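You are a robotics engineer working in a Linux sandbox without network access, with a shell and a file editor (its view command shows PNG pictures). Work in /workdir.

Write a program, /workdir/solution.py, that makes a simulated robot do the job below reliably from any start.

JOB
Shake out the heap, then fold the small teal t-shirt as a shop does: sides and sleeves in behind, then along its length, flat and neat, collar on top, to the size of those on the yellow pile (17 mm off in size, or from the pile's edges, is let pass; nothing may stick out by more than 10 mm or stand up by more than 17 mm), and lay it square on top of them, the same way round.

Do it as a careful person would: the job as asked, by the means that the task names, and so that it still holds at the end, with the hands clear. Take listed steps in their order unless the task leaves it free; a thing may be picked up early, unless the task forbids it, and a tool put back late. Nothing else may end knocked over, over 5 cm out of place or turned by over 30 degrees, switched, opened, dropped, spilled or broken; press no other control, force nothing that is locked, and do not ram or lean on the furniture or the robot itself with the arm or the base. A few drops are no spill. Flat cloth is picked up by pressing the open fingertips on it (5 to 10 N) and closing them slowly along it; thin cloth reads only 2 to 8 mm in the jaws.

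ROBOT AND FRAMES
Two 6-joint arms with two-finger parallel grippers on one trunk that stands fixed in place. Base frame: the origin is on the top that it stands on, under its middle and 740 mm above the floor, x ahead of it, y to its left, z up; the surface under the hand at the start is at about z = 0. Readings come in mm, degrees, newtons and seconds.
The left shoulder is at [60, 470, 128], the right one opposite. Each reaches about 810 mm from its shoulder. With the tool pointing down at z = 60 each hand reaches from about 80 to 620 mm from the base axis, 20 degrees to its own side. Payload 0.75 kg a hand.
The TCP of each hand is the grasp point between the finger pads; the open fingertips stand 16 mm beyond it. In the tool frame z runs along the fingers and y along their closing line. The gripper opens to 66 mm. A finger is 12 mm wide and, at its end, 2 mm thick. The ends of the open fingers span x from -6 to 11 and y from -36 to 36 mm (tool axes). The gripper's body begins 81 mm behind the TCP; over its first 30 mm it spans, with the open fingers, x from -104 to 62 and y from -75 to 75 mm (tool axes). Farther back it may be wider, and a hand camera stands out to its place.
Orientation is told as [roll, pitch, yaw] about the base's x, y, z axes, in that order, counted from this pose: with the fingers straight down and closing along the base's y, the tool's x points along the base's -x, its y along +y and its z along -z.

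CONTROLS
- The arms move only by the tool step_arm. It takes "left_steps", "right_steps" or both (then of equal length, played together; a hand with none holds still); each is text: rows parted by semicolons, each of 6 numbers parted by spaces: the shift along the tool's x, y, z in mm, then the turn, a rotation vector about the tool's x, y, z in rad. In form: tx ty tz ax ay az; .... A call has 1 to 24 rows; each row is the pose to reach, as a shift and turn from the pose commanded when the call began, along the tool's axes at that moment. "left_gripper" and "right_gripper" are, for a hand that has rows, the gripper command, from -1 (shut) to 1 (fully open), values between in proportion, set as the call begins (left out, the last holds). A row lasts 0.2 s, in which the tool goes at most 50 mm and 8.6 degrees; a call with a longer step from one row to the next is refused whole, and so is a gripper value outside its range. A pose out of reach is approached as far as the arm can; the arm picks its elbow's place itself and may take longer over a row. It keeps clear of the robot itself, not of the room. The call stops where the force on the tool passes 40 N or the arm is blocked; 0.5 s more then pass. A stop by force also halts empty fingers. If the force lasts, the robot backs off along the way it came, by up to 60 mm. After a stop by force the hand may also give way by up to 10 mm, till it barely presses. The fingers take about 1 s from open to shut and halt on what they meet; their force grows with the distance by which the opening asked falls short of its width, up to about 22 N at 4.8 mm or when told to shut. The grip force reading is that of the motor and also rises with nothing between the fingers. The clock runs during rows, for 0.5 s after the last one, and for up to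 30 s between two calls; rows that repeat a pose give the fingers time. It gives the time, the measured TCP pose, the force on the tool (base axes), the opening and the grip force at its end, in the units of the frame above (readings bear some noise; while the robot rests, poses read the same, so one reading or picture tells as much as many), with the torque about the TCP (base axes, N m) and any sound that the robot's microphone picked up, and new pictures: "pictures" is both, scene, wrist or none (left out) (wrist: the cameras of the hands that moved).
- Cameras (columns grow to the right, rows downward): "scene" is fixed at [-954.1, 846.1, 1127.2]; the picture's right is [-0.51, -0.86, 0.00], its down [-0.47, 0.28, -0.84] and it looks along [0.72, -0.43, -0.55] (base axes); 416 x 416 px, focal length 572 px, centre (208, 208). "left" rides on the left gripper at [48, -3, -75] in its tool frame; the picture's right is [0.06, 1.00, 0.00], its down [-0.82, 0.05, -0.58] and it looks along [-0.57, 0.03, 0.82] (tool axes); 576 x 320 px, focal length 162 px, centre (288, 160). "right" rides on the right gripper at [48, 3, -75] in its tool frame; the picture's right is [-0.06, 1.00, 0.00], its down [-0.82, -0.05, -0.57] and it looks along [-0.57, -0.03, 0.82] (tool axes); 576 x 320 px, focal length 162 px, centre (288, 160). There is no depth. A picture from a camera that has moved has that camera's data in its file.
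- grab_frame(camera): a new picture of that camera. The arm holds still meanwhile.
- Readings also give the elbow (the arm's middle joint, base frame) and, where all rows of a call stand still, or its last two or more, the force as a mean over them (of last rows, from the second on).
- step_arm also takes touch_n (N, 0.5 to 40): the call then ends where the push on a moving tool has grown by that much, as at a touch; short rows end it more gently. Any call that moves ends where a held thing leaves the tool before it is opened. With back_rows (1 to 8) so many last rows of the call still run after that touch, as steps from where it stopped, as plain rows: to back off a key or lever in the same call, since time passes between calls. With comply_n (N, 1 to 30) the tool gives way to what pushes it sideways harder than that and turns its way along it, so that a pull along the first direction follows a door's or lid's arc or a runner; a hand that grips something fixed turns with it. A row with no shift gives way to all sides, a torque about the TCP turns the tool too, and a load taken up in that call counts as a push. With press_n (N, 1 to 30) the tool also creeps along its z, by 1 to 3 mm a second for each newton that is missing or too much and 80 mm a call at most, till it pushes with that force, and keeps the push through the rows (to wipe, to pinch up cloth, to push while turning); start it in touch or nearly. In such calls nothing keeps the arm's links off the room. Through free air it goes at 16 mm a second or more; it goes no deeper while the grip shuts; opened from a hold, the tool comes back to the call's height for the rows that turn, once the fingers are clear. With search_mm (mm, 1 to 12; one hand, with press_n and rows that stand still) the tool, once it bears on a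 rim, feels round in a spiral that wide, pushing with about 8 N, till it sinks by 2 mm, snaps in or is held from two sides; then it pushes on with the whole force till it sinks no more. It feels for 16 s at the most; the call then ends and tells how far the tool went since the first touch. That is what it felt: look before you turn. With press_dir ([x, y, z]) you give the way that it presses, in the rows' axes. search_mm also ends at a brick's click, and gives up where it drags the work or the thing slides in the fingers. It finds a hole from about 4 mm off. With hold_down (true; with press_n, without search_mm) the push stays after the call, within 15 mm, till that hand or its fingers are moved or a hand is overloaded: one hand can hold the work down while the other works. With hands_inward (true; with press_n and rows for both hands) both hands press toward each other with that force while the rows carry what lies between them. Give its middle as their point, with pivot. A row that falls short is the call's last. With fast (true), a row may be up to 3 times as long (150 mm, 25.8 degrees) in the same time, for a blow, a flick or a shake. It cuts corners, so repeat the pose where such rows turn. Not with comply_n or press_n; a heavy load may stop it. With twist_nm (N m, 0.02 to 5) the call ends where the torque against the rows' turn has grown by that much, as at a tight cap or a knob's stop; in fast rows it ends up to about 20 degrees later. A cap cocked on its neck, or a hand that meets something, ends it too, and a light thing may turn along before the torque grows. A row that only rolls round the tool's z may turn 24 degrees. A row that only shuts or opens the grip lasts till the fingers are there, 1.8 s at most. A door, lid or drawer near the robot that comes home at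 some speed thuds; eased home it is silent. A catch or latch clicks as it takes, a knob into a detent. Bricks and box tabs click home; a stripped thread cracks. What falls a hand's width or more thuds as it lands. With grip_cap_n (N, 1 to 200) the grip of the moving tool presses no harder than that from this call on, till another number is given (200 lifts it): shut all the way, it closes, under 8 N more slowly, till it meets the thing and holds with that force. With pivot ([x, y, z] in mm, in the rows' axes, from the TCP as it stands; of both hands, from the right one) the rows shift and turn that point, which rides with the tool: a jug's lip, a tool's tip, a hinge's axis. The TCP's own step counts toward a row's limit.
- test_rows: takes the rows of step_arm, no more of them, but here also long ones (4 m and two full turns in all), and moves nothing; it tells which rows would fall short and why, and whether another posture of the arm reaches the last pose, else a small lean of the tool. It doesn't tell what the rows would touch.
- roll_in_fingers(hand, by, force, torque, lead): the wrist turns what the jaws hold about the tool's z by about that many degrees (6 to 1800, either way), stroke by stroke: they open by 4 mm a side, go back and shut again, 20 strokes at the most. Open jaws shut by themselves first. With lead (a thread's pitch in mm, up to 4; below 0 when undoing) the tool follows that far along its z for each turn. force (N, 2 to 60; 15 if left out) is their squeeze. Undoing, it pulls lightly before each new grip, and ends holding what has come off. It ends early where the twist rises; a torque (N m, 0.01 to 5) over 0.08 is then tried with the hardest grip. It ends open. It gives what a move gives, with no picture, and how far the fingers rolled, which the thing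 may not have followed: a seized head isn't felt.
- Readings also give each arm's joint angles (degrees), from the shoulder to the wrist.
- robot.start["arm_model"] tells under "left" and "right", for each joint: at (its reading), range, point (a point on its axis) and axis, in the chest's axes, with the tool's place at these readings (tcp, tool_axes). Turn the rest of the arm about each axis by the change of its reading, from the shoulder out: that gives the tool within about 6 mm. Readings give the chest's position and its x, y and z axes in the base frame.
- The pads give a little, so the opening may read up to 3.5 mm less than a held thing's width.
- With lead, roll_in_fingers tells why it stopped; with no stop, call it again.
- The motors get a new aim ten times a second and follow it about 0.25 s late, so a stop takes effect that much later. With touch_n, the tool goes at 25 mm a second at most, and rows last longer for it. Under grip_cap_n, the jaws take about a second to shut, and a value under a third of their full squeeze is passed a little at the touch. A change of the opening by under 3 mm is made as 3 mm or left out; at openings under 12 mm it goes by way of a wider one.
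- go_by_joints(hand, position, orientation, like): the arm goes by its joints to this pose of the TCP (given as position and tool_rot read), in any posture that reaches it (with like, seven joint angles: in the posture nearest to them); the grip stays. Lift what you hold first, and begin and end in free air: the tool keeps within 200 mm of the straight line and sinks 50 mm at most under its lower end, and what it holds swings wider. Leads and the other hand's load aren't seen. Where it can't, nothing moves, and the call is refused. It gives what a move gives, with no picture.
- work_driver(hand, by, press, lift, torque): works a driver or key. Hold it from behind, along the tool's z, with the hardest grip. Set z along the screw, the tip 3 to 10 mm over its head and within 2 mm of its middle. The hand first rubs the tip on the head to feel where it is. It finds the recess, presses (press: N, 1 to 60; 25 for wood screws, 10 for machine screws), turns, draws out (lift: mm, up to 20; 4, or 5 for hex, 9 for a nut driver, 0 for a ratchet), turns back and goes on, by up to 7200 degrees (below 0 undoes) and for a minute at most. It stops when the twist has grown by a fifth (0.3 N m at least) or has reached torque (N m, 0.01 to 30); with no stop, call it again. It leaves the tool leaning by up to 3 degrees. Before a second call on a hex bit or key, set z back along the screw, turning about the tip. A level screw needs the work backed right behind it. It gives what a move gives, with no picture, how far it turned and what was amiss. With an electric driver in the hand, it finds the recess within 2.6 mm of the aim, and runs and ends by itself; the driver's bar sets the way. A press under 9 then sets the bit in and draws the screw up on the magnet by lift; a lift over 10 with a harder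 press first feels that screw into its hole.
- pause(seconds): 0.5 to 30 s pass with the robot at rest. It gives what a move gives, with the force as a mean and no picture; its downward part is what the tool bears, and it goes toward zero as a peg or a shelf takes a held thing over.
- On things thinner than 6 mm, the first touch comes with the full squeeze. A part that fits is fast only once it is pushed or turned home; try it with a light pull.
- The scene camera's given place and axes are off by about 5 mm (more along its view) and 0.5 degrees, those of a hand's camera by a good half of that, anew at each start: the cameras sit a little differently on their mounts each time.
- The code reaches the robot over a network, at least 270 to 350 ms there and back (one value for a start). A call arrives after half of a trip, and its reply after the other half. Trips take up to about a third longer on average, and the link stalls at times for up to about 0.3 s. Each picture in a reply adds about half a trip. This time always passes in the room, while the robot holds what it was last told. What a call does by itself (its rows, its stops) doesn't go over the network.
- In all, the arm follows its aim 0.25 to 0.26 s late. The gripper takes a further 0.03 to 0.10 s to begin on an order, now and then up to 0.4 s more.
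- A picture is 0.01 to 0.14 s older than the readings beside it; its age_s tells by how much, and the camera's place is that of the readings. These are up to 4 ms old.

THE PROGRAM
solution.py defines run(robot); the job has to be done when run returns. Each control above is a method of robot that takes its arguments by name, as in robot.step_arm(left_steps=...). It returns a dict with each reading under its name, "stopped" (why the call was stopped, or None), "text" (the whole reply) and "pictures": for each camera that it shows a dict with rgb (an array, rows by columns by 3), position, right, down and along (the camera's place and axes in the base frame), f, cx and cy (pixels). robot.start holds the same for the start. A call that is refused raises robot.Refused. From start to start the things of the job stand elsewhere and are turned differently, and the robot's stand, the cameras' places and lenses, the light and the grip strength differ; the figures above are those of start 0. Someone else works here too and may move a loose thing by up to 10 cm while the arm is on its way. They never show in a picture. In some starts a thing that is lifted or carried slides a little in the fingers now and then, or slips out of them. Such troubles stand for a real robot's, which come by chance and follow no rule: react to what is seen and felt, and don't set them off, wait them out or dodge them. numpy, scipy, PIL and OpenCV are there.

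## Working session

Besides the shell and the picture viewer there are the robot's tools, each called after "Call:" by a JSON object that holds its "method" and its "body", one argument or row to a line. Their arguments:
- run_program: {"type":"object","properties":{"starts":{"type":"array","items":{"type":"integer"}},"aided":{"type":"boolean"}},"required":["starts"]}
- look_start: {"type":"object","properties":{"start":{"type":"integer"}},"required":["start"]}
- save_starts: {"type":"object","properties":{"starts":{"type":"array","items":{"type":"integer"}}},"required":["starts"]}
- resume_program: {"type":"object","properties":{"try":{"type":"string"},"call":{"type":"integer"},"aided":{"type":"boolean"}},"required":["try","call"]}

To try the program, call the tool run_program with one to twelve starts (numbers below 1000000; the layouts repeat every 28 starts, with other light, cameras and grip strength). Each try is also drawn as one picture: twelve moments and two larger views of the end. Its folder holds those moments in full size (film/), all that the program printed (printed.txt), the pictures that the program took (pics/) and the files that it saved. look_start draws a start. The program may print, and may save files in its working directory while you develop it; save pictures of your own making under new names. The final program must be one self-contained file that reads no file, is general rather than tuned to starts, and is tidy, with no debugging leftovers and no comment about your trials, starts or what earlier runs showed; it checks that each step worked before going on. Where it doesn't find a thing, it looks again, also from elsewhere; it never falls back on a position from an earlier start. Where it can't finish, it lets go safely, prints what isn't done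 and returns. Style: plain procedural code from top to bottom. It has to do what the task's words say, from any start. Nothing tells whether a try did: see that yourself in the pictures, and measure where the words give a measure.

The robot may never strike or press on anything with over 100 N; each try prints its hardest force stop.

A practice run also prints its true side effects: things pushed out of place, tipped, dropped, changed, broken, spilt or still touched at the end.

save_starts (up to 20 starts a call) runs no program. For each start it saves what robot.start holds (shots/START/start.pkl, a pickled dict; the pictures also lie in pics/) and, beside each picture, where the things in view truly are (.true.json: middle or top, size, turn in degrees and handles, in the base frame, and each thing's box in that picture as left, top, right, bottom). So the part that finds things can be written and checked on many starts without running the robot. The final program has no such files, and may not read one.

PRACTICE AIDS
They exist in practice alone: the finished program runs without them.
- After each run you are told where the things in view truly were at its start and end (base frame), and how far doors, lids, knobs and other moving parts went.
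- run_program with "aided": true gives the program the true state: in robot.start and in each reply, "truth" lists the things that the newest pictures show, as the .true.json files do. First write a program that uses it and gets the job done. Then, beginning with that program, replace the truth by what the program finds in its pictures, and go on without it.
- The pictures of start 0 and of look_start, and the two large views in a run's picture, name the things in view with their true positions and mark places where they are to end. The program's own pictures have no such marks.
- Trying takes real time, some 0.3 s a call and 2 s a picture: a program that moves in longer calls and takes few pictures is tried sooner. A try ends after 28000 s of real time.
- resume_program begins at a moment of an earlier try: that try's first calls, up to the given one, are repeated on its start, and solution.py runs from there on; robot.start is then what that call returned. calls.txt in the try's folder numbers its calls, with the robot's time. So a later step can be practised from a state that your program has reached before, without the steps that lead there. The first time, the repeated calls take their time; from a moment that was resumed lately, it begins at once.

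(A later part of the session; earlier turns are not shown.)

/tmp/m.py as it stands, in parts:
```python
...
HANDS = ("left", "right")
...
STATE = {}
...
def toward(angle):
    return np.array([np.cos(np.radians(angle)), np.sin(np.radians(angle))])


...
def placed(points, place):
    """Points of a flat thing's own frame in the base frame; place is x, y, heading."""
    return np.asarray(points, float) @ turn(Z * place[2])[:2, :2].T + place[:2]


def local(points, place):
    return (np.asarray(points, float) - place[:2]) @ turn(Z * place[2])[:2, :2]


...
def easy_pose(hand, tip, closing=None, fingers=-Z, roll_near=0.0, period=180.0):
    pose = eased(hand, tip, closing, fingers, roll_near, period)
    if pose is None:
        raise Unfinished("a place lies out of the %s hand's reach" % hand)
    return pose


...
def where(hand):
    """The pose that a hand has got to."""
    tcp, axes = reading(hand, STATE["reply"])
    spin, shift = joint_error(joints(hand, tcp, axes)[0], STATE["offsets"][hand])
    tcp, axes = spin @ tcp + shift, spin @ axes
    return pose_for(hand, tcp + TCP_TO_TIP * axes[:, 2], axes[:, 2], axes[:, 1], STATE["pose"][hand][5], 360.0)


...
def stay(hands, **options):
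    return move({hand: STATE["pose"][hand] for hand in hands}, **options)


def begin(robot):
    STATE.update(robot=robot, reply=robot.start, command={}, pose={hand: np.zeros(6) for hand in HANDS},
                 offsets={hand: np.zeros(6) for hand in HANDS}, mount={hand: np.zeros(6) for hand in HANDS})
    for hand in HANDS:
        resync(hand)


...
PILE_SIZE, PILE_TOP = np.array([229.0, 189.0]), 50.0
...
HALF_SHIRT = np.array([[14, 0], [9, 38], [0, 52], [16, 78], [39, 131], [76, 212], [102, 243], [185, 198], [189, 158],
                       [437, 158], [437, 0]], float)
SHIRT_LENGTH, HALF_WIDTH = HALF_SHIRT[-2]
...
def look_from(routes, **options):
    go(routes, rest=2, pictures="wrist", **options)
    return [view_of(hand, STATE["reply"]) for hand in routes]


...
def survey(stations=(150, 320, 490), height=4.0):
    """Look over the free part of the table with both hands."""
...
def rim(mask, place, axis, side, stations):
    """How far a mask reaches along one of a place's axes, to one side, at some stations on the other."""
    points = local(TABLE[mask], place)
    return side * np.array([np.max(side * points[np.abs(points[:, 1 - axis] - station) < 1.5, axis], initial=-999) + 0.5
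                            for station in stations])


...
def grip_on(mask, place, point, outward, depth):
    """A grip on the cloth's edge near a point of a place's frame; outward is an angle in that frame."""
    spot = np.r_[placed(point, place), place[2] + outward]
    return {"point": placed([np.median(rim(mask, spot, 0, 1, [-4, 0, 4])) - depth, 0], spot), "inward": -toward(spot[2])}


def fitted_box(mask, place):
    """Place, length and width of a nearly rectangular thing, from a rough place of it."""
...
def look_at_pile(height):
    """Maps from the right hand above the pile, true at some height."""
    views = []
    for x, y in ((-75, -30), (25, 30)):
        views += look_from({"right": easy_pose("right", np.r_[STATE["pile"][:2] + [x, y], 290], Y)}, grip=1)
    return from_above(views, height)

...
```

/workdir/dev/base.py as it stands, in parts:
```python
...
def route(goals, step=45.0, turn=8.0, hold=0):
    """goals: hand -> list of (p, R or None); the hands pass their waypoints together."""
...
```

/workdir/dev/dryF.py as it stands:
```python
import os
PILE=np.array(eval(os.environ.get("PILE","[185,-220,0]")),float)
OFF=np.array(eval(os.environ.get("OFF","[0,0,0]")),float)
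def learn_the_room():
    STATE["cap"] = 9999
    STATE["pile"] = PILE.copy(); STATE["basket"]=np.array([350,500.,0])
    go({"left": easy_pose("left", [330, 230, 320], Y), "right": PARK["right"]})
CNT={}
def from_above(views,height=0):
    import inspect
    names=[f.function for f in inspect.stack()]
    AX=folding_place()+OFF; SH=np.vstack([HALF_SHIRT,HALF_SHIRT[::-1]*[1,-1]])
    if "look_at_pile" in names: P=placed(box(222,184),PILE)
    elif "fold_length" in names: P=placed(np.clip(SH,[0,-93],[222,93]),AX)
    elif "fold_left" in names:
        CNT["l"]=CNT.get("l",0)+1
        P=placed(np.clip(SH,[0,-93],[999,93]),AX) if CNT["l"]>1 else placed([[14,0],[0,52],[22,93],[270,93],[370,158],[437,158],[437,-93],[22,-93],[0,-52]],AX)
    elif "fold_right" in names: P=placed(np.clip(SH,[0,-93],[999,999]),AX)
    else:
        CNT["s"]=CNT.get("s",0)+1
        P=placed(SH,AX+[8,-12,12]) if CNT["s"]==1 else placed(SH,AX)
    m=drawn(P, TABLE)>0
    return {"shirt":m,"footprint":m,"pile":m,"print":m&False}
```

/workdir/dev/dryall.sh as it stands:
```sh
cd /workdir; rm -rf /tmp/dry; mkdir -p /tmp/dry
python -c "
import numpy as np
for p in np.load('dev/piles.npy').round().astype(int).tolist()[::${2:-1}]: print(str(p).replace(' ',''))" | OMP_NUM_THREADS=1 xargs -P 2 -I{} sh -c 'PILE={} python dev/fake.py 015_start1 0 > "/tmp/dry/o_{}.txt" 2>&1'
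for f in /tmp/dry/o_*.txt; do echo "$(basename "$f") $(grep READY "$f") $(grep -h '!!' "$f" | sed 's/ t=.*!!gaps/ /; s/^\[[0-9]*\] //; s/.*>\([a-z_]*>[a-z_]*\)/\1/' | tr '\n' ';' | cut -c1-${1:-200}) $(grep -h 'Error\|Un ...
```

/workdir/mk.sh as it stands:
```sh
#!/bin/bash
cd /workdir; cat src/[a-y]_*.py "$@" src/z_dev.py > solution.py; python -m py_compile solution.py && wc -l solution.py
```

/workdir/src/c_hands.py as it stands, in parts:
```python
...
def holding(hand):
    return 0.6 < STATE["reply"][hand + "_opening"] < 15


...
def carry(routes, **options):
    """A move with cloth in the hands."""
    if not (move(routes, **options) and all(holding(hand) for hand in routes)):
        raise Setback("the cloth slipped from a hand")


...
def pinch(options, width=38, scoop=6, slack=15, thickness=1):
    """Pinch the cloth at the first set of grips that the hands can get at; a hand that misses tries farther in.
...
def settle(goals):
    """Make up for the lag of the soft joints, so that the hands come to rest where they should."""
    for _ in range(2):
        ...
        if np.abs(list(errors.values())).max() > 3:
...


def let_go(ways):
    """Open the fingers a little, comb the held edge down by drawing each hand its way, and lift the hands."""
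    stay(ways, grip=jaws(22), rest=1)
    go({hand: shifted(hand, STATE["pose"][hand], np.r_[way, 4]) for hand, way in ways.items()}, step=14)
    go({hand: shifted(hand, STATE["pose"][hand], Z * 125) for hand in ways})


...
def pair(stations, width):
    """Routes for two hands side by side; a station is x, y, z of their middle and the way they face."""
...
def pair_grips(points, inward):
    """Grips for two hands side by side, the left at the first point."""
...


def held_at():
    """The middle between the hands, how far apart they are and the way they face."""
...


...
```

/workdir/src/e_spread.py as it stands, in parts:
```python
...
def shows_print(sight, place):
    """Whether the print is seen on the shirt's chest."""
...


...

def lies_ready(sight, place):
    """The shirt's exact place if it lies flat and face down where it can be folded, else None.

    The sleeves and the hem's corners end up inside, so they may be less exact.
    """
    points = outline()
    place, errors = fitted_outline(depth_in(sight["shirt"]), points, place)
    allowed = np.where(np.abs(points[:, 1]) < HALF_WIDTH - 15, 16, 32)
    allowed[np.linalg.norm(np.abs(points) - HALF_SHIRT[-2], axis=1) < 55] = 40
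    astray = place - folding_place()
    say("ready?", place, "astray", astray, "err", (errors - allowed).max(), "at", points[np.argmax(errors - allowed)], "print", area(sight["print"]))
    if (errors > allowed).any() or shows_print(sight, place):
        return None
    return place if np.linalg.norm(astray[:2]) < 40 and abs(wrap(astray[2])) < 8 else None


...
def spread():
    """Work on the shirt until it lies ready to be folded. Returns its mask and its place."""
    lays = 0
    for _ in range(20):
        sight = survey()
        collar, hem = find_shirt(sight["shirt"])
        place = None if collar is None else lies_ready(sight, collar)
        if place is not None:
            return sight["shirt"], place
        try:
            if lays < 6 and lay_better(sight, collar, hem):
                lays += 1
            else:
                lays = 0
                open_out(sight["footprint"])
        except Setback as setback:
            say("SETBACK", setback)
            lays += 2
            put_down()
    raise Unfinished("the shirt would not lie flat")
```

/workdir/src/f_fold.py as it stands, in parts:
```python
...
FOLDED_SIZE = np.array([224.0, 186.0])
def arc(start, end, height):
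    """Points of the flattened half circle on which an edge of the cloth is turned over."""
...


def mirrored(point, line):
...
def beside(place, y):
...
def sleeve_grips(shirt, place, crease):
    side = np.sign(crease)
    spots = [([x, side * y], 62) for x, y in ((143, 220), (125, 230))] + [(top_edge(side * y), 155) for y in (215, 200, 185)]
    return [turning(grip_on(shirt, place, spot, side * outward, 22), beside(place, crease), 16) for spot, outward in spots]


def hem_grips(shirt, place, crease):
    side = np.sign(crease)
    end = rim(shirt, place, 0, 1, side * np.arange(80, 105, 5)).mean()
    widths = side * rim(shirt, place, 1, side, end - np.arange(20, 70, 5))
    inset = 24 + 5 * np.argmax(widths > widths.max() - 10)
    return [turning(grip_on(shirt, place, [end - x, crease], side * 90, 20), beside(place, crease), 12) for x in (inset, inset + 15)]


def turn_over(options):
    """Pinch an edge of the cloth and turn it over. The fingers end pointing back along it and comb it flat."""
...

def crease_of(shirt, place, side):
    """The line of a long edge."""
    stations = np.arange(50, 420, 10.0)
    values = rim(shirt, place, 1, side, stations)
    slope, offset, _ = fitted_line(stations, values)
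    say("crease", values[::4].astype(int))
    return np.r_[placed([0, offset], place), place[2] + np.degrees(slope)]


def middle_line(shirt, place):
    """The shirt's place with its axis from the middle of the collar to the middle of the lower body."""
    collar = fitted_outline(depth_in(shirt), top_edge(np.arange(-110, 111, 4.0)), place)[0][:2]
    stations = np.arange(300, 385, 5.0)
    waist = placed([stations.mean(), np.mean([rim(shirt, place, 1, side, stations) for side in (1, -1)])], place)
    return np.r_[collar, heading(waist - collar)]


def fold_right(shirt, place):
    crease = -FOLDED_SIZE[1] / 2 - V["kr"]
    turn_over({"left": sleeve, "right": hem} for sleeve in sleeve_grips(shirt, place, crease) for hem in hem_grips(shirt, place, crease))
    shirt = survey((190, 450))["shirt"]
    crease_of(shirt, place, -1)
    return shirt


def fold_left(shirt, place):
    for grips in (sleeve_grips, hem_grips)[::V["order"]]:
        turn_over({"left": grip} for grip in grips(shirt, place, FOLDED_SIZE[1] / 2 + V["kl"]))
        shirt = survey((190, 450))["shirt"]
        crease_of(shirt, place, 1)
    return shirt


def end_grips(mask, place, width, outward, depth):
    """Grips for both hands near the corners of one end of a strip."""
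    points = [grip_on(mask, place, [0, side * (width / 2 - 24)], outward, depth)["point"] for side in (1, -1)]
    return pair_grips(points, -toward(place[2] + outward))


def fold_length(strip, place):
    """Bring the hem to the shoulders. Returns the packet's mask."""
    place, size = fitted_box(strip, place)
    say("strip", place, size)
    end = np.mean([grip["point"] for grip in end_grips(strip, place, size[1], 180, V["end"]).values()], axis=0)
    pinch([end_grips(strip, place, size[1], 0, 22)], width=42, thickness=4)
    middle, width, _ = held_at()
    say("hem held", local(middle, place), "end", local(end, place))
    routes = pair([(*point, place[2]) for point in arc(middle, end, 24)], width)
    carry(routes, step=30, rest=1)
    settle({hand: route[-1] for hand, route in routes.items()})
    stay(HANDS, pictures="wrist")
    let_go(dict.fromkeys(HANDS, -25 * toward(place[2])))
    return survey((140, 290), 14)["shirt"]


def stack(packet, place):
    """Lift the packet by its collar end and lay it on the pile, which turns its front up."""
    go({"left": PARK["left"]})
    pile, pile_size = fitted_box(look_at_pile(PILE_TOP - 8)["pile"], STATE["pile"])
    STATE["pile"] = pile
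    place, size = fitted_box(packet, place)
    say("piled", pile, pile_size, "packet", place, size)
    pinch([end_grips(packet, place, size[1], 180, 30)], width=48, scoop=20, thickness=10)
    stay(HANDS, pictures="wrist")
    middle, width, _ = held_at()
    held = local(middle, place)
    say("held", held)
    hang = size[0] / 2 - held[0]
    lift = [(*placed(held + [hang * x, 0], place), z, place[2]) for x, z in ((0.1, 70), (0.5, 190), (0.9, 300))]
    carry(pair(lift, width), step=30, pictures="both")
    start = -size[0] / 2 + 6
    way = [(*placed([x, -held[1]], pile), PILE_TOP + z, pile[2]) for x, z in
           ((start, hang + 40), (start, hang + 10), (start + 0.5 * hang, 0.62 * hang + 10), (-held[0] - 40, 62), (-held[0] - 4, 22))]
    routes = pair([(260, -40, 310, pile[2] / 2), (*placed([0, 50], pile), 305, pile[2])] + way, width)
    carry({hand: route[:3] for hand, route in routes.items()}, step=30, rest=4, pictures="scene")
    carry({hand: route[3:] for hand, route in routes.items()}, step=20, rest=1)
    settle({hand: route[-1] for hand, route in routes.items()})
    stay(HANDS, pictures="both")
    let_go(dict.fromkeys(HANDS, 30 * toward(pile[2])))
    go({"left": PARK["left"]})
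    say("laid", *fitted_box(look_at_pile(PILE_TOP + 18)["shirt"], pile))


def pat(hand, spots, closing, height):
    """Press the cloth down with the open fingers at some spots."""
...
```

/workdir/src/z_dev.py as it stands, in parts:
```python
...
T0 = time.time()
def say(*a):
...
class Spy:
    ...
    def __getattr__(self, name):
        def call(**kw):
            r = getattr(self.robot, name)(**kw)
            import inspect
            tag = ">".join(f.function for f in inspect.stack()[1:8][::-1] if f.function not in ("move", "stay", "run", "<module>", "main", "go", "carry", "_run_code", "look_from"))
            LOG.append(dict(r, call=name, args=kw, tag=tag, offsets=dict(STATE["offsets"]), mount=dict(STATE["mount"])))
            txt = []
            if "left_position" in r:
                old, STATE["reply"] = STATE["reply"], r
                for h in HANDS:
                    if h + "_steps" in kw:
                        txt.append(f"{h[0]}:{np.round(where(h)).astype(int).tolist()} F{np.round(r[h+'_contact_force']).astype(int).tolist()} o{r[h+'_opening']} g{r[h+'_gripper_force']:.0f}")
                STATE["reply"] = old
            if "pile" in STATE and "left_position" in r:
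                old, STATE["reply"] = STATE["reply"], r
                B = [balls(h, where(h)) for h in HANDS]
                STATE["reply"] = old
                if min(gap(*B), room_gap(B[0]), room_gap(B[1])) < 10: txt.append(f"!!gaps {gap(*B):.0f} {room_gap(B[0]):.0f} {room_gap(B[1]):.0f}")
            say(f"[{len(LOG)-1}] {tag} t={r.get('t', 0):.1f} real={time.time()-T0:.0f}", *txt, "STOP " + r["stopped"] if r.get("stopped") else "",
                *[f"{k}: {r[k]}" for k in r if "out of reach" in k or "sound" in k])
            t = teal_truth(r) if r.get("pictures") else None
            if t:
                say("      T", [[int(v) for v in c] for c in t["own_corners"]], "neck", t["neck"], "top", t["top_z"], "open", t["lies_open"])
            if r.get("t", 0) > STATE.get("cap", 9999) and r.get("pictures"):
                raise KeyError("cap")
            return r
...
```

```bash
cd /workdir; python - <<'E'
p='src/c_hands.py'; s=open(p).read()
s=s.replace('np.r_[way, 4]) for hand, way in ways.items()}, step=14)','np.r_[way, 9]) for hand, way in ways.items()}, step=14)')
s=s.replace('+ "_opening"] < 15','+ "_opening"] < 19')
open(p,'w').write(s)

p='src/e_spread.py'; s=open(p).read()
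s=s.replace('def lies_ready(sight, place):','def lies_ready(sight, place, leeway):')
s=s.replace('''    allowed = np.where(np.abs(points[:, 1]) < HALF_WIDTH - 15, 16, 32)
    allowed[np.linalg.norm(np.abs(points) - HALF_SHIRT[-2], axis=1) < 55] = 40
''','''    allowed = leeway * np.where((np.abs(points[:, 1]) < 130) | (points[:, 0] > 230), 14, 32)
    allowed[np.linalg.norm(np.abs(points) - HALF_SHIRT[-2], axis=1) < 45] = 24 * leeway
''')
s=s.replace('''    lays = 0
    for _ in range(20):''','''    lays, leeway = 0, 1.0
    for _ in range(20):''')
s=s.replace('''lies_ready(sight, collar)
        if place is not None:
            return sight["shirt"], place
''','''lies_ready(sight, collar, leeway)
        if place is not None:
            return sight["shirt"], place
        if collar is not None and hem is not None and not shows_print(sight, collar):
            leeway = min(leeway + 0.15, 1.6)
''')
open(p,'w').write(s)

p='src/f_fold.py'; s=open(p).read()
s=s.replace('beside(place, crease), 16) for spot','beside(place, crease), 30) for spot').replace('beside(place, crease), 12) for x','beside(place, crease), 20) for x')
old=s[s.index('def fold_right'):s.index('def stack')]
new='''def fold_right(shirt, place):
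    crease = -FOLDED_SIZE[1] / 2 - 6
    turn_over({"left": sleeve, "right": hem} for sleeve in sleeve_grips(shirt, place, crease) for hem in hem_grips(shirt, place, crease))
    return survey((190, 450))["shirt"]


def fold_left(shirt, place):
    crease = FOLDED_SIZE[1] / 2 + np.clip(np.median(crease_of(shirt, place, -1)) + FOLDED_SIZE[1] / 2, -8, 8)
    say("aim", crease)
    for grips, extra in ((hem_grips, 4), (sleeve_grips, -2))[::V["order"]]:
        turn_over({"left": grip} for grip in grips(shirt, place, crease + extra))
        shirt = survey((190, 450))["shirt"]
        crease_of(shirt, place, 1)
    crease_of(shirt, place, -1)
    return shirt


def end_grips(mask, place, length, end, depth):
    """Pairs of grips near the corners of one end of a strip, the farthest from its sides first."""
    left, right = (side * np.min(side * rim(mask, place, 1, side, end * (length / 2 - depth - np.arange(0, 20, 4)))) for side in (1, -1))
    outward = 90 - 90 * end
    return [pair_grips([grip_on(mask, place, [0, y], outward, depth)["point"] for y in (left - inset, right + inset)],
                       -toward(place[2] + outward)) for inset in (26, 20, 14)]


def fold_length(strip, place):
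    """Bring the hem to the shoulders. Returns the packet's mask."""
    place, size = fitted_box(strip, place)
    say("strip", place, size)
    grips = pinch(end_grips(strip, place, size[0], 1, 24), width=44, thickness=4)
    middle, width, facing = held_at()
    line = np.r_[placed([3, 0], place), place[2] + 90]
    end = mirrored(np.mean([grip["held"] for grip in grips.values()], axis=0), line)
    say("hem held", local(middle, place), width, facing - place[2], "end", local(end, place))
    routes = pair(np.c_[arc(middle, end, 34), np.linspace(facing, 2 * place[2] - facing, 6)], width)
    carry(routes, step=30, rest=1)
    settle({hand: route[-1] for hand, route in routes.items()})
    let_go(dict.fromkeys(HANDS, -25 * toward(place[2])))
    return survey((140, 290), 14)["shirt"]


'''
s=s.replace(old,new)
s=s.replace("pinch([end_grips(packet, place, size[1], 180, 30)], width=48","pinch(end_grips(packet, place, size[0], -1, 32), width=50")
old=s[s.index('def crease_of'):s.index('def middle_line')]
new='''def crease_of(shirt, place, side):
    """How far a long edge lies from the shirt's middle, from the shoulder to the hem."""
    values = rim(shirt, place, 1, side, np.arange(50, 420, 10.0))
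    say("crease", values[::4].astype(int))
    return values


'''
s=s.replace(old,new)
s=s.replace('''    stay(HANDS, pictures="both")
    let_go(dict.fromkeys(HANDS, 30''','''    stay(HANDS, pictures="both")
    let_go(dict.fromkeys(HANDS, 30''').replace("(-held[0] - 40, 62), (-held[0] - 4, 22))]","(-held[0] - 40, 66), (-held[0] - 6, 26))]")
open(p,'w').write(s)

p='src/z_dev.py'; s=open(p).read()
s=s.replace('''if r.get("t", 0) > STATE.get("cap", 9999) and r.get("pictures"):''','''if (r.get("t", 0) > STATE.get("cap", 9999) or time.time() - T0 > STATE.get("realcap", 99999)) and r.get("pictures"):''')
open(p,'w').write(s)
E
cat > dev/x9.py <<'E'
def stereo_views():
    for x, y, c in ((-90, 0, Y), (60, 0, Y), (0, -70, X), (0, 70, X)):
        look_from({"right": easy_pose("right", np.r_[STATE["pile"][:2] + [x + 30, y], 210], c)}, grip=1)

def run(robot):
    global V
    n = int("0" + os.getcwd().split("start")[-1]) if "start" in os.getcwd() else 0
    V = dict(order=-1 if n % 3 == 0 else 1)
    begin(robot)
    STATE["cap"], STATE["realcap"] = 400, 5000
    learn_the_room()
    say("pile", STATE["pile"], "basket", STATE["basket"])
    shirt, place = spread()
    STATE["cap"] = 999
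    place = middle_line(shirt, place)
    say("READY", place)
    try:
        shirt = fold_left(fold_right(shirt, place), place)
        stack(fold_length(shirt, place), place)
    except Setback:
        stay(HANDS, pictures="both")
        raise
    pile = STATE["pile"]
    stereo_views()
    pat("right", placed([[70, 70], [70, -70]], pile), toward(pile[2]), PILE_TOP + 20)
    say("patted", *fitted_box(look_at_pile(PILE_TOP + 18)["shirt"], pile))
E
python - <<'E'
p='/workdir/dev/dryF.py'; s=open(p).read()
s=s.replace('placed([[14,0],[0,52],[22,93],[270,93],[370,158],[437,158],[437,-93],[22,-93],[0,-52]],AX)','placed(np.vstack([HALF_SHIRT[:9],[[290,158],[437,93],[437,-93],[22,-93],[0,-52]]]) if V["order"]==1 else [[14,0],[0,52],[22,93],[270,93],[370,158],[437,158],[437,-93],[22,-93],[0,-52]],AX)')
open(p,'w').write(s)
E
./mk.sh dev/x9.py dev/dryF.py; time bash dev/dryall.sh 200 2
```

```text
1381 solution.py
o_[130,-244,-5].txt READY [144.1, 149.4, -20.0] pinch>nip  147 -9 43 ;   !! {'arms': (array([130.,  78.,  51.]), 14)};   !! {'arms': (array([131.,  79.,  21.]), 14)};   !! {'arms': (array([135.,  77.,  21.]), 13)};   !! {'arms': (array([141.,  75., 
o_[138,-239,-8].txt READY [143.9, 152.6, -20.0] pinch>nip  126 -7 43 ;pinch>nip  21 71 9 ;   !! {'right mast': (array([130.,  84.,  24.]), 14)};pinch>nip  20 41 2 ;   !! {'right mast': (array([134.,  83.,  24.]), 17)};pinch>nip  19 41 4 ;   !! {'ri 
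o_[138,-254,-8].txt READY [143.9, 140.6, -20.0]    !! {'arms': (array([129.,  72.,  54.]), 13)};   !! {'arms': (array([131.,  72.,  24.]), 13)};   !! {'arms': (array([134.,  70.,  24.]), 12)};   !! {'arms': (array([145.,  65.,  24.]), 14)};   !! {' 
o_[151,-212,9].txt READY [144.1, 197.4, -20.0] pinch>nip  102 -7 43 ;pinch>nip  104 -7 43 ;pinch>nip  570 -6 324 ;pinch>nip  22 41 9 ;   !! {'right wall': (array([ 121., -283.,  215.]), -570), 'left reach': (array([ 205., -124.,   90.]), 474, 16,  
o_[151,-251,-19].txt READY [143.9, 140.6, -20.0] pinch>nip  170 -13 43 ;pinch>nip  171 -13 43 ;   !! {'arms': (array([129.,  72.,  54.]), 13)};   !! {'arms': (array([131.,  72.,  24.]), 13)};   !! {'arms': (array([134.,  70.,  24.]), 12)};   !! {'ar 
o_[152,-230,-21].txt READY [143.9, 158.6, -20.0] pinch>nip  125 -7 43 ;   !! {'right mast': (array([130.,  90.,  24.]), 17)};pinch>nip  20 41 4 ;   !! {'right mast': (array([134.,  89.,  24.]), 19)};pinch>nip  19 41 6 ;   !! {'right wall': (array([  
o_[161,-192,-1].txt READY [144.1, 203.4, -20.0] pinch>nip  102 -7 43 ;pinch>nip  103 -7 43 ;pinch>nip  576 -6 324 ;pinch>nip  573 -6 324 ;pinch>nip  21 41 8 ; 
o_[173,-224,-19].txt READY [143.9, 170.6, -20.0] pinch>nip  20 41 4 ;pinch>nip  19 41 7 ;   !! {'right wall': (array([  96., -266.,  227.]), -571)};   !! {'right wall': (array([ 124., -265.,  294.]), -571)};   !! {'right wall': (array([ 109., -259., 
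o_[178,-225,4].txt READY [143.9, 176.6, -20.0] pinch>nip  20 41 5 ;pinch>nip  19 41 8 ; 
o_[180,-235,-5].txt READY [144.1, 161.4, -20.0]    !! {'right mast': (array([129.,  92.,  24.]), 17)};pinch>nip  22 41 4 ;   !! {'right mast': (array([133.,  91.,  24.]), 20)};pinch>nip  21 41 7 ;   !! {'right wall': (array([ 137., -274.,  271.]),  
o_[185,-220,1].txt READY [144.1, 179.4, -20.0] pinch>nip  123 -8 43 ;pinch>nip  125 -8 43 ;pinch>nip  22 41 5 ;pinch>nip  21 41 8 ; 
o_[189,-228,-16].txt READY [143.9, 170.6, -20.0] pinch>nip  20 41 4 ;pinch>nip  19 41 7 ;   !! {'right wall': (array([ 130., -279.,  215.]), -572)};   !! {'right wall': (array([ 136., -267.,  279.]), -571)}; 
o_[201,-246,-11].txt READY [144.1, 155.4, -20.0] pinch>nip  125 -7 43 ;pinch>nip  22 71 10 ;   !! {'right mast': (array([129.,  86.,  24.]), 15)};pinch>nip  22 41 2 ;   !! {'right mast': (array([133.,  85.,  24.]), 17)};pinch>nip  21 41 5 ;   !! {'r 
o_[96,-226,-17].txt READY [143.9, 146.6, -20.0] pinch>nip  148 -9 43 ;pinch>nip  150 -9 43 ;   !! {'arms': (array([129.,  78.,  54.]), 13)};   !! {'arms': (array([131.,  78.,  24.]), 13)};   !! {'arms': (array([134.,  76.,  23.]), 12)};   !! {'arms 
real	1m28.504s
user	2m51.410s
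sys	0m1.876s
```

```bash
cd /workdir; ./mk.sh dev/x9.py
```

```text
1358 solution.py
```

Call:
{"method": "run_program", "body": {
  "starts": [124,125,126,127,128,129,130,131,132,133,134,135],
  "aided": true
}}

```text
start 124: the program ran to its end; ended at 443 s after 163 calls; force stops 0; side effects: none; picture: runs/025_start124/film.png
truly, at the start (base frame, mm): small teal t-shirt middle [190.0, 198.0, 37.0], its own corners (two of the hem, then the upper outer ends) [[197.0, 131.0, 1.0], [188.0, 189.0, 2.0], [297.0, 232.0, 1.0], [116.0, 143.0, 1.0]], the middle of its top edge [213.0, 241.0, 7.0], 18% lying open; folded yellow t-shirt middle [189.0, -228.0, 39.0], turned -106.0 degrees; washing basket middle [328.0, 516.0, 45.0], turned 170.0 degrees; folded yellow t-shirt middle [187.0, -225.0, 18.0], turned -108.0 degrees; right ironing board middle [187.0, -225.0, 4.0], turned -107.0 degrees
truly, at the end (base frame, mm): small teal t-shirt middle [353.0, 86.0, 7.0], its own corners (two of the hem, then the upper outer ends) [[518.0, -125.0, 12.0], [598.0, 176.0, 2.0], [300.0, 341.0, 8.0], [172.0, -94.0, 9.0]], the middle of its top edge [224.0, 133.0, 17.0], 86% lying open; folded yellow t-shirt middle [189.0, -212.0, 39.0], turned -108.0 degrees; folded yellow t-shirt middle [186.0, -206.0, 18.0], turned -111.0 degrees; right ironing board middle [186.0, -205.0, 4.0], turned -109.0 degrees; washing basket middle [328.0, 516.0, 45.0], turned 170.0 degrees

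start 125: the program ran to its end; ended at 404 s after 157 calls; force stops 0; side effects: none; picture: runs/025_start125/film.png
truly, at the start (base frame, mm): small teal t-shirt middle [190.0, 198.0, 37.0], its own corners (two of the hem, then the upper outer ends) [[197.0, 131.0, 1.0], [188.0, 189.0, 2.0], [297.0, 232.0, 1.0], [116.0, 143.0, 1.0]], the middle of its top edge [213.0, 241.0, 7.0], 18% lying open; washing basket middle [380.0, 491.0, 45.0], turned -179.0 degrees; folded yellow t-shirt middle [184.0, -202.0, 39.0], turned -93.0 degrees; folded yellow t-shirt middle [182.0, -202.0, 18.0], turned -96.0 degrees; right ironing board middle [181.0, -199.0, 4.0], turned -95.0 degrees
truly, at the end (base frame, mm): small teal t-shirt middle [463.0, 64.0, 10.0], its own corners (two of the hem, then the upper outer ends) [[561.0, -85.0, 2.0], [372.0, 45.0, 2.0], [566.0, 300.0, 8.0], [327.0, -76.0, 1.0]], the middle of its top edge [360.0, 176.0, 3.0], 56% lying open; washing basket middle [380.0, 491.0, 45.0], turned -179.0 degrees; folded yellow t-shirt middle [184.0, -202.0, 39.0], turned -93.0 degrees; folded yellow t-shirt middle [182.0, -202.0, 18.0], turned -96.0 degrees; right ironing board middle [181.0, -199.0, 4.0], turned -95.0 degrees

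start 126: the program ran to its end; ended at 511 s after 216 calls; force stops 0; side effects: none; picture: runs/025_start126/film.png
truly, at the start (base frame, mm): small teal t-shirt middle [220.0, 182.0, 37.0], its own corners (two of the hem, then the upper outer ends) [[213.0, 249.0, 1.0], [222.0, 191.0, 2.0], [113.0, 148.0, 1.0], [294.0, 237.0, 1.0]], the middle of its top edge [197.0, 139.0, 7.0], 18% lying open; washing basket middle [360.0, 511.0, 45.0], turned 173.0 degrees; folded yellow t-shirt middle [161.0, -192.0, 39.0], turned -91.0 degrees; folded yellow t-shirt middle [160.0, -190.0, 18.0], turned -93.0 degrees; right ironing board middle [159.0, -189.0, 4.0], turned -92.0 degrees
truly, at the end (base frame, mm): small teal t-shirt middle [125.0, -164.0, 68.0], its own corners (two of the hem, then the upper outer ends) [[229.0, -109.0, 61.0], [193.0, -31.0, 13.0], [126.0, -159.0, 88.0], [82.0, -160.0, 51.0]], the middle of its top edge [176.0, -236.0, 89.0], 26% lying open; folded yellow t-shirt middle [163.0, -166.0, 39.0], turned -89.0 degrees; folded yellow t-shirt middle [166.0, -153.0, 18.0], turned -89.0 degrees; washing basket middle [360.0, 511.0, 45.0], turned 173.0 degrees; right ironing board middle [165.0, -150.0, 4.0], turned -85.0 degrees

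start 127: the program ran to its end; ended at 412 s after 166 calls; force stops 0; side effects: none; picture: runs/025_start127/film.png
truly, at the start (base frame, mm): small teal t-shirt middle [140.0, 148.0, 37.0], its own corners (two of the hem, then the upper outer ends) [[147.0, 81.0, 1.0], [138.0, 139.0, 2.0], [247.0, 182.0, 1.0], [66.0, 93.0, 1.0]], the middle of its top edge [163.0, 191.0, 7.0], 18% lying open; washing basket middle [322.0, 439.0, 45.0], turned -178.0 degrees
truly, at the end (base frame, mm): small teal t-shirt middle [455.0, 52.0, 11.0], its own corners (two of the hem, then the upper outer ends) [[319.0, 29.0, 27.0], [531.0, -151.0, 1.0], [342.0, -93.0, 2.0], [543.0, 294.0, 13.0]], the middle of its top edge [387.0, 132.0, 2.0], 51% lying open; washing basket middle [322.0, 439.0, 45.0], turned -178.0 degrees

start 128: the program ran to its end; ended at 250 s after 98 calls; force stops 0; side effects: child shirt is still touched; picture: runs/025_start128/film.png
truly, at the start (base frame, mm): small teal t-shirt middle [170.0, 132.0, 37.0], its own corners (two of the hem, then the upper outer ends) [[163.0, 199.0, 1.0], [172.0, 141.0, 2.0], [63.0, 98.0, 1.0], [244.0, 187.0, 1.0]], the middle of its top edge [147.0, 89.0, 7.0], 18% lying open; washing basket middle [331.0, 469.0, 45.0], turned -170.0 degrees; folded yellow t-shirt middle [115.0, -235.0, 39.0], turned -85.0 degrees; folded yellow t-shirt middle [115.0, -230.0, 18.0], turned -88.0 degrees; right ironing board middle [112.0, -233.0, 4.0], turned -87.0 degrees
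truly, at the end (base frame, mm): small teal t-shirt middle [358.0, 90.0, 5.0], its own corners (two of the hem, then the upper outer ends) [[610.0, 169.0, 4.0], [516.0, -111.0, 35.0], [176.0, -64.0, 13.0], [350.0, 334.0, 7.0]], the middle of its top edge [179.0, 152.0, 2.0], 92% lying open; folded yellow t-shirt middle [121.0, -209.0, 39.0], turned -80.0 degrees; folded yellow t-shirt middle [121.0, -200.0, 18.0], turned -82.0 degrees; right ironing board middle [118.0, -206.0, 4.0], turned -81.0 degrees
EXC ^^^^^^^^^^^^^^^^^^^^^^^^^^^^^^^^^^^^^^^^^
  File "solution.py", line 1165, in turn_over
    carry(routes, step=25, rest=1)
    ~~~~~^^^^^^^^^^^^^^^^^^^^^^^^^
  File "solution.py", line 576, in carry
    raise Setback("the cloth slipped from a hand")
<run_path>.Setback: the cloth slipped from a hand

start 129: the program ran to its end; ended at 483 s after 187 calls; force stops 0; side effects: child shirt is still touched; picture: runs/025_start129/film.png
truly, at the start (base frame, mm): small teal t-shirt middle [140.0, 198.0, 37.0], its own corners (two of the hem, then the upper outer ends) [[147.0, 131.0, 1.0], [138.0, 189.0, 2.0], [247.0, 232.0, 1.0], [66.0, 143.0, 1.0]], the middle of its top edge [163.0, 241.0, 7.0], 18% lying open; washing basket middle [362.0, 511.0, 45.0], turned 171.0 degrees; folded yellow t-shirt middle [138.0, -254.0, 39.0], turned -98.0 degrees; folded yellow t-shirt middle [136.0, -257.0, 18.0], turned -100.0 degrees; right ironing board middle [135.0, -251.0, 4.0], turned -99.0 degrees
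truly, at the end (base frame, mm): small teal t-shirt middle [165.0, -154.0, 99.0], its own corners (two of the hem, then the upper outer ends) [[146.0, -128.0, 287.0], [88.0, -263.0, 267.0], [220.0, -110.0, 11.0], [155.0, -132.0, 32.0]], the middle of its top edge [161.0, -34.0, 2.0], 24% lying open; folded yellow t-shirt middle [138.0, -254.0, 39.0], turned -98.0 degrees; folded yellow t-shirt middle [136.0, -257.0, 18.0], turned -100.0 degrees; right ironing board middle [135.0, -251.0, 4.0], turned -99.0 degrees
EXC oute in routes.items()}, step=30, rest=4, pictures="scene")
    ~~~~~^^^^^^^^^^^^^^^^^^^^^^^^^^^^^^^^^^^^^^^^^^^^^^^^^^^^^^^^^^^^^^^^^^^^^^^^^^^^^^^^^^^^^^^^
  File "solution.py", line 576, in carry
    raise Setback("the cloth slipped from a hand")
<run_path>.Setback: the cloth slipped from a hand

start 130: the program ran to its end; ended at 435 s after 172 calls; force stops 0; side effects: child shirt is still touched; picture: runs/025_start130/film.png
truly, at the start (base frame, mm): small teal t-shirt middle [190.0, 198.0, 37.0], its own corners (two of the hem, then the upper outer ends) [[197.0, 131.0, 1.0], [188.0, 189.0, 2.0], [297.0, 232.0, 1.0], [116.0, 143.0, 1.0]], the middle of its top edge [213.0, 241.0, 7.0], 18% lying open; washing basket middle [416.0, 521.0, 45.0], turned 166.0 degrees; folded yellow t-shirt middle [174.0, -232.0, 39.0], turned -104.0 degrees; folded yellow t-shirt middle [173.0, -230.0, 18.0], turned -107.0 degrees; right ironing board middle [172.0, -228.0, 4.0], turned -106.0 degrees
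truly, at the end (base frame, mm): small teal t-shirt middle [97.0, -166.0, 94.0], its own corners (two of the hem, then the upper outer ends) [[111.0, -124.0, 205.0], [180.0, -74.0, 40.0], [75.0, -136.0, 93.0], [108.0, -184.0, 83.0]], the middle of its top edge [78.0, -180.0, 204.0], 18% lying open; folded yellow t-shirt middle [177.0, -206.0, 39.0], turned -103.0 degrees; folded yellow t-shirt middle [175.0, -205.0, 18.0], turned -105.0 degrees; right ironing board middle [175.0, -202.0, 4.0], turned -104.0 degrees
EXC   carry({hand: route[3:] for hand, route in routes.items()}, step=20, rest=1)
    ~~~~~^^^^^^^^^^^^^^^^^^^^^^^^^^^^^^^^^^^^^^^^^^^^^^^^^^^^^^^^^^^^^^^^^^^^^^
  File "solution.py", line 576, in carry
    raise Setback("the cloth slipped from a hand")
<run_path>.Setback: the cloth slipped from a hand

start 131: the program ran to its end; ended at 323 s after 127 calls; force stops 0; side effects: shirt right is still touched; child shirt is still touched; picture: runs/025_start131/film.png
truly, at the start (base frame, mm): small teal t-shirt middle [190.0, 198.0, 37.0], its own corners (two of the hem, then the upper outer ends) [[197.0, 131.0, 1.0], [188.0, 189.0, 2.0], [297.0, 232.0, 1.0], [116.0, 143.0, 1.0]], the middle of its top edge [213.0, 241.0, 7.0], 18% lying open; washing basket middle [403.0, 508.0, 45.0], turned 163.0 degrees; folded yellow t-shirt middle [201.0, -246.0, 39.0], turned -101.0 degrees; folded yellow t-shirt middle [200.0, -246.0, 18.0], turned -103.0 degrees; right ironing board middle [199.0, -242.0, 4.0], turned -102.0 degrees
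truly, at the end (base frame, mm): small teal t-shirt middle [357.0, 75.0, 4.0], its own corners (two of the hem, then the upper outer ends) [[623.0, 151.0, 2.0], [516.0, -137.0, 5.0], [177.0, -75.0, 13.0], [336.0, 299.0, 1.0]], the middle of its top edge [171.0, 134.0, 2.0], 95% lying open; right ironing board middle [192.0, -198.0, 4.0], turned -100.0 degrees; folded yellow t-shirt middle [193.0, -219.0, 18.0], turned -103.0 degrees; folded yellow t-shirt middle [195.0, -224.0, 39.0], turned -100.0 degrees
EXC ^^^^^^^^^^^^^^^^^^^^^^^^^^^^^^^^^^^^^^^^^^^^^^^^^^^^^^^^^^^^^^^^^^^^^^^^^^^^^^
  File "solution.py", line 1156, in turn_over
    grips = pinch(options, slack=10)
  File "solution.py", line 627, in pinch
    raise Setback("the fingers caught no cloth")
<run_path>.Setback: the fingers caught no cloth

start 132: the program ran to its end; ended at 401 s after 148 calls; force stops 0; side effects: none; picture: runs/025_start132/film.png
truly, at the start (base frame, mm): small teal t-shirt middle [190.0, 198.0, 37.0], its own corners (two of the hem, then the upper outer ends) [[197.0, 131.0, 1.0], [188.0, 189.0, 2.0], [297.0, 232.0, 1.0], [116.0, 143.0, 1.0]], the middle of its top edge [213.0, 241.0, 7.0], 18% lying open; washing basket middle [362.0, 499.0, 45.0], turned -171.0 degrees; folded yellow t-shirt middle [195.0, -176.0, 39.0], turned -89.0 degrees; folded yellow t-shirt middle [193.0, -173.0, 18.0], turned -91.0 degrees; right ironing board middle [192.0, -173.0, 4.0], turned -90.0 degrees
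truly, at the end (base frame, mm): small teal t-shirt middle [351.0, 130.0, 4.0], its own corners (two of the hem, then the upper outer ends) [[623.0, 203.0, 7.0], [503.0, -94.0, 7.0], [147.0, -30.0, 5.0], [340.0, 362.0, 1.0]], the middle of its top edge [169.0, 188.0, 2.0], 97% lying open; folded yellow t-shirt middle [208.0, -177.0, 39.0], turned -94.0 degrees; folded yellow t-shirt middle [206.0, -177.0, 18.0], turned -96.0 degrees; right ironing board middle [205.0, -168.0, 4.0], turned -92.0 degrees; washing basket middle [362.0, 499.0, 45.0], turned -171.0 degrees

start 133: the program ran to its end; ended at 402 s after 157 calls; force stops 0; side effects: none; picture: runs/025_start133/film.png
truly, at the start (base frame, mm): small teal t-shirt middle [170.0, 132.0, 37.0], its own corners (two of the hem, then the upper outer ends) [[163.0, 199.0, 1.0], [172.0, 141.0, 2.0], [63.0, 98.0, 1.0], [244.0, 187.0, 1.0]], the middle of its top edge [147.0, 89.0, 7.0], 18% lying open; washing basket middle [325.0, 437.0, 45.0], turned 169.0 degrees; folded yellow t-shirt middle [138.0, -239.0, 39.0], turned -98.0 degrees; folded yellow t-shirt middle [136.0, -242.0, 18.0], turned -100.0 degrees; right ironing board middle [136.0, -236.0, 4.0], turned -99.0 degrees
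truly, at the end (base frame, mm): small teal t-shirt middle [348.0, 64.0, 6.0], its own corners (two of the hem, then the upper outer ends) [[614.0, 122.0, 3.0], [467.0, -82.0, 2.0], [213.0, -97.0, 1.0], [324.0, 229.0, 11.0]], the middle of its top edge [169.0, 135.0, 2.0], 87% lying open; folded yellow t-shirt middle [138.0, -239.0, 39.0], turned -98.0 degrees; folded yellow t-shirt middle [136.0, -242.0, 18.0], turned -100.0 degrees; right ironing board middle [136.0, -236.0, 4.0], turned -99.0 degrees; washing basket middle [325.0, 437.0, 45.0], turned 169.0 degrees

start 134: the program ran to its end; ended at 418 s after 170 calls; force stops 0; side effects: child shirt is still touched; picture: runs/025_start134/film.png
truly, at the start (base frame, mm): small teal t-shirt middle [220.0, 182.0, 37.0], its own corners (two of the hem, then the upper outer ends) [[213.0, 249.0, 1.0], [222.0, 191.0, 2.0], [113.0, 148.0, 1.0], [294.0, 237.0, 1.0]], the middle of its top edge [197.0, 139.0, 7.0], 18% lying open; washing basket middle [398.0, 514.0, 45.0], turned 175.0 degrees; folded yellow t-shirt middle [158.0, -223.0, 39.0], turned -104.0 degrees; folded yellow t-shirt middle [156.0, -221.0, 18.0], turned -107.0 degrees; right ironing board middle [156.0, -219.0, 4.0], turned -105.0 degrees
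truly, at the end (base frame, mm): small teal t-shirt middle [303.0, 110.0, 34.0], its own corners (two of the hem, then the upper outer ends) [[248.0, 154.0, 2.0], [181.0, 272.0, 148.0], [331.0, 148.0, 1.0], [433.0, -20.0, 10.0]], the middle of its top edge [357.0, 25.0, 4.0], 34% lying open; folded yellow t-shirt middle [158.0, -223.0, 39.0], turned -104.0 degrees; folded yellow t-shirt middle [156.0, -221.0, 18.0], turned -107.0 degrees; right ironing board middle [156.0, -219.0, 4.0], turned -105.0 degrees; washing basket middle [398.0, 514.0, 45.0], turned 175.0 degrees

start 135: the program ran to its end; ended at 518 s after 206 calls; force stops 0; side effects: none; picture: runs/025_start135/film.png
truly, at the start (base frame, mm): small teal t-shirt middle [220.0, 182.0, 37.0], its own corners (two of the hem, then the upper outer ends) [[213.0, 249.0, 1.0], [222.0, 191.0, 2.0], [113.0, 148.0, 1.0], [294.0, 237.0, 1.0]], the middle of its top edge [197.0, 139.0, 7.0], 18% lying open; washing basket middle [385.0, 542.0, 45.0], turned 174.0 degrees; folded yellow t-shirt middle [152.0, -230.0, 39.0], turned -111.0 degrees; folded yellow t-shirt middle [150.0, -223.0, 18.0], turned -113.0 degrees; right ironing board middle [151.0, -226.0, 4.0], turned -112.0 degrees
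truly, at the end (base frame, mm): small teal t-shirt middle [90.0, -210.0, 57.0], its own corners (two of the hem, then the upper outer ends) [[230.0, -143.0, 82.0], [200.0, -263.0, 71.0], [119.0, -160.0, 83.0], [12.0, -148.0, 4.0]], the middle of its top edge [112.0, -302.0, 66.0], 35% lying open; folded yellow t-shirt middle [152.0, -186.0, 39.0], turned -107.0 degrees; folded yellow t-shirt middle [150.0, -182.0, 18.0], turned -109.0 degrees; right ironing board middle [150.0, -182.0, 4.0], turned -108.0 degrees; washing basket middle [385.0, 542.0, 45.0], turned 174.0 degrees
EXC ^^^^^^^^^^^
  File "solution.py", line 730, in look_from
    go(routes, rest=2, pictures="wrist", **options)
    ~~^^^^^^^^^^^^^^^^^^^^^^^^^^^^^^^^^^^^^^^^^^^^^
  File "solution.py", line 570, in go
    raise Setback("a hand was stopped on its way")
<run_path>.Setback: a hand was stopped on its way
```

```bash
cd /workdir; cat dev/ev.py | head -30; python dev/ev.py 025 | cut -c1-420
```

```text
import sys,re,glob
for f in sorted(glob.glob(f'/workdir/runs/{sys.argv[1]}_start*/trace.txt'),key=lambda s:int(s.split('start')[1].split('/')[0])):
    out=[]; last=''; real=0
    for l in open(f):
        l=l.rstrip()
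        m=re.match(r'\[(\d+)\] (\S*) t=(\d+).*real=(\d+)',l)
        if m:
            real=m[4]; parts=m[2].split('>')
            for key,ab in (('open_out','OPEN'),('change_hands','SWAP'),('lay_by_hem','HEM'),('lay_by_shoulders','SH'),('fold_sides','SIDES'),('fold_length','LEN'),('stack','STACK'),('survey','s')):
                if key in parts:
                    if ab!=last and ab!='s' and not(ab=='HEM' and last=='SWAP'): out.append(f'|{ab}@{m[1]}/{m[3]}s')
                    last=ab; break
            if 'STOP' in l: out.append(f'STOP@{m[1]}:{parts[-1]}:'+re.sub(r'stopped in row \d+ ','',l.split('STOP ')[1])[:45])
            if 'out of reach' in l: out.append(f'OOR@{m[1]}')
            if '!!' in l: out.append(f'gap@{m[1]}'+l.split('!!gaps')[1][:14])
        elif not l.startswith(('  ','pile [','Trace','shoulders','room','hem','KeyE','CAP')) or 'packet' in l:
            l=re.sub(r'\.\d+','',l).replace('length ','L').replace('SETBACK the ','!').replace('print share ','ps').replace(', ',',')
            if l.startswith('ready?'):
                l=l.split('astray')[1]
                if abs(eval(l.split(' err')[0])[0])>60: continue
            out.append(l[:110])
    print(f.split('/')[-2][9:],real+'s',' '.join(out))
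124 3750s |OPEN@13/61s L479 |HEM@45/138s  [12,-31,370] err -3 at [6,62] print 0 |SH@62/187s  [15,-2,360] err 6 at [14,0] print 0 |SH@80/236s |HEM@99/285s STOP@107:lay_by_hem:(left hand): the held thing left the tool; th !cloth slipped from a hand |OPEN@116/324s gap@119 198 -0 315 gap@120 200 -0 315 L507 |SH@146/403s
125 3839s |OPEN@11/43s STOP@18:shake:(left hand): the held thing left the tool; th !cloth slipped from a hand |OPEN@26/78s L482 |HEM@57/153s |HEM@75/204s  [3,-20,368] err 5 at [102,-243] print 0 |SH@93/253s gap@95 136 -3 44 gap@96 136 -5 39 gap@97 138 -3 40 gap@98 137 -5 40 gap@99 137 -4 40 |HEM@112/301s STOP@119:lay_by_hem:(left hand): the held thing left the tool; th !cloth slipped from a hand |OPEN@128/337s L512
126 4534s |OPEN@11/43s L469 L433 L490 |SH@74/191s  [15,-13,0] err 3 at [102,243] print 0 |SH@92/241s  [16,-6,-1] err -8 at [102,243] print 0 READY [164,194,-21] gap@114 94 1 45 gap@115 96 1 45 MISSED left right crease [-93,-94,-93,-91,-88,-84,-81,-72,-50,-43] aim 100 gap@135 551 -4 311 gap@136 551 -4 311 gap@137 550 -4 311 crease [101,103,102,99,101,108,113,119,122,125] crease [105,106,106,106,105,108,111,111,110,111
127 3982s |OPEN@11/44s gap@12 381 7 320 gap@13 395 5 320 gap@14 396 5 320 gap@15 397 8 320 L509 |OPEN@42/118s gap@44 551 -5 315 gap@45 552 -6 315 gap@46 549 -6 315 gap@47 547 -6 315 L504 |OPEN@73/193s L501 |OPEN@106/271s gap@108 556 -4 318 gap@109 557 -6 318 gap@110 556 -6 318 gap@111 555 -6 318 L527 |OPEN@138/347s gap@140 549 -4 316 gap@141 549 -7 316 gap@142 548 -7 316 gap@143 546 -7 316 L523
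128 2187s |OPEN@11/43s L491 |OPEN@40/112s L520 |SH@73/192s  [19,-0,-0] err -3 at [437,-109] print 0 READY [166,159,-20] gap@93 112 0 51 STOP@97:turn_over:(left hand): the held thing left the tool; th <run_path>.Setback: the cloth slipped from a hand 
129 4022s |OPEN@12/49s L506 |OPEN@44/130s L494 |SH@77/214s  [13,-5,1] err 0 at [0,52] print 0 |SH@95/266s  [4,1,0] err -6 at [9,67] print 56 READY [154,140,-19] crease [-89,-86,-87,-87,-89,-92,-93,-100,-99,-96] aim 95 crease [102,105,106,107,112,113,119,122,125,126] crease [102,105,106,105,108,107,106,105,99,90] crease [-89,-88,-89,-88,-89,-92,-97,-103,-99,-98] strip [367,75,-20] [429,201] |LEN@155/403s |STACK@170/43
130 3839s |OPEN@11/44s L490 |OPEN@39/113s L506 |SH@70/190s  [11,0,361] err 10 at [0,52] print 0 |SH@88/240s  [11,-7,0] err -4 at [437,91] print 0 READY [162,149,-19] gap@106 139 -1 51 gap@107 140 -0 40 crease [-78,-76,-81,-82,-83,-87,-89,-93,-94,-93] aim 100 crease [124,187,202,201,177,140,134,123,111,94] crease [103,110,107,108,110,110,122,127,116,96] crease [-71,-74,-81,-83,-87,-89,-96,-97,-96,-95] strip [375,87,-1
131 2816s |OPEN@11/43s L491 |HEM@39/112s  [13,-24,9] err 7 at [102,-243] print 0 |SH@57/159s |HEM@74/204s  [27,10,3] err 8 at [102,243] print 0 |SH@92/252s MISSED left  [10,-2,0] err -10 at [249,158] print 0 READY [154,140,-18] gap@116 167 10 70 gap@117 159 -2 43 gap@118 161 -3 42 MISSED left gap@123 147 -2 41 gap@124 151 -2 41 <run_path>.Setback: the fingers caught no cloth 
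132 3556s |OPEN@11/44s L361 L488 |HEM@57/155s  [16,-24,10] err -3 at [36,-125] print 7936 |HEM@75/208s MISSED right |SWAP@91/240s |HEM@115/311s  [-1,-28,10] err 4 at [102,243] print 0 |SH@133/363s gap@143 129 8 52 gap@144 129 7 51
133 3870s |OPEN@11/43s L476 gap@33 196 -20 60 gap@34 198 -21 60 gap@35 198 -15 65 |OPEN@40/112s gap@41 441 -27 312 gap@42 451 -51 312 gap@43 450 -51 312 L486 gap@63 200 -20 60 gap@64 200 -21 60 gap@65 199 -15 64 |OPEN@70/185s gap@71 462 -17 314 gap@72 467 -35 314 gap@73 467 -36 314 gap@74 465 -35 314 L513 gap@96 201 -19 61 gap@97 200 -19 61 gap@98 200 -16 67 |HEM@103/266s  [16,-29,369] err 16 at [102,-243] print 36 |
134 4049s |OPEN@11/44s L486 |OPEN@43/120s L482 |OPEN@76/198s L493 |OPEN@106/271s L468 L508 |OPEN@156/387s
135 4486s |OPEN@11/44s L492 |OPEN@41/116s L499 |SH@73/197s |HEM@92/245s  [-1,-17,8] err 17 at [102,-243] print 0 |SH@110/296s  [13,-1,-0] err -10 at [249,158] print 0 READY [159,156,-21] crease [-96,-94,-94,-82,-79,-77,-91,-91,-84,-77] aim 95 crease [97,99,99,98,101,107,110,113,124,122] crease [99,101,100,100,105,107,106,104,103,103] crease [-94,-92,-91,-81,-79,-88,-91,-93,-84,-82] strip [372,80,-20] [434,196] |LEN@1
```

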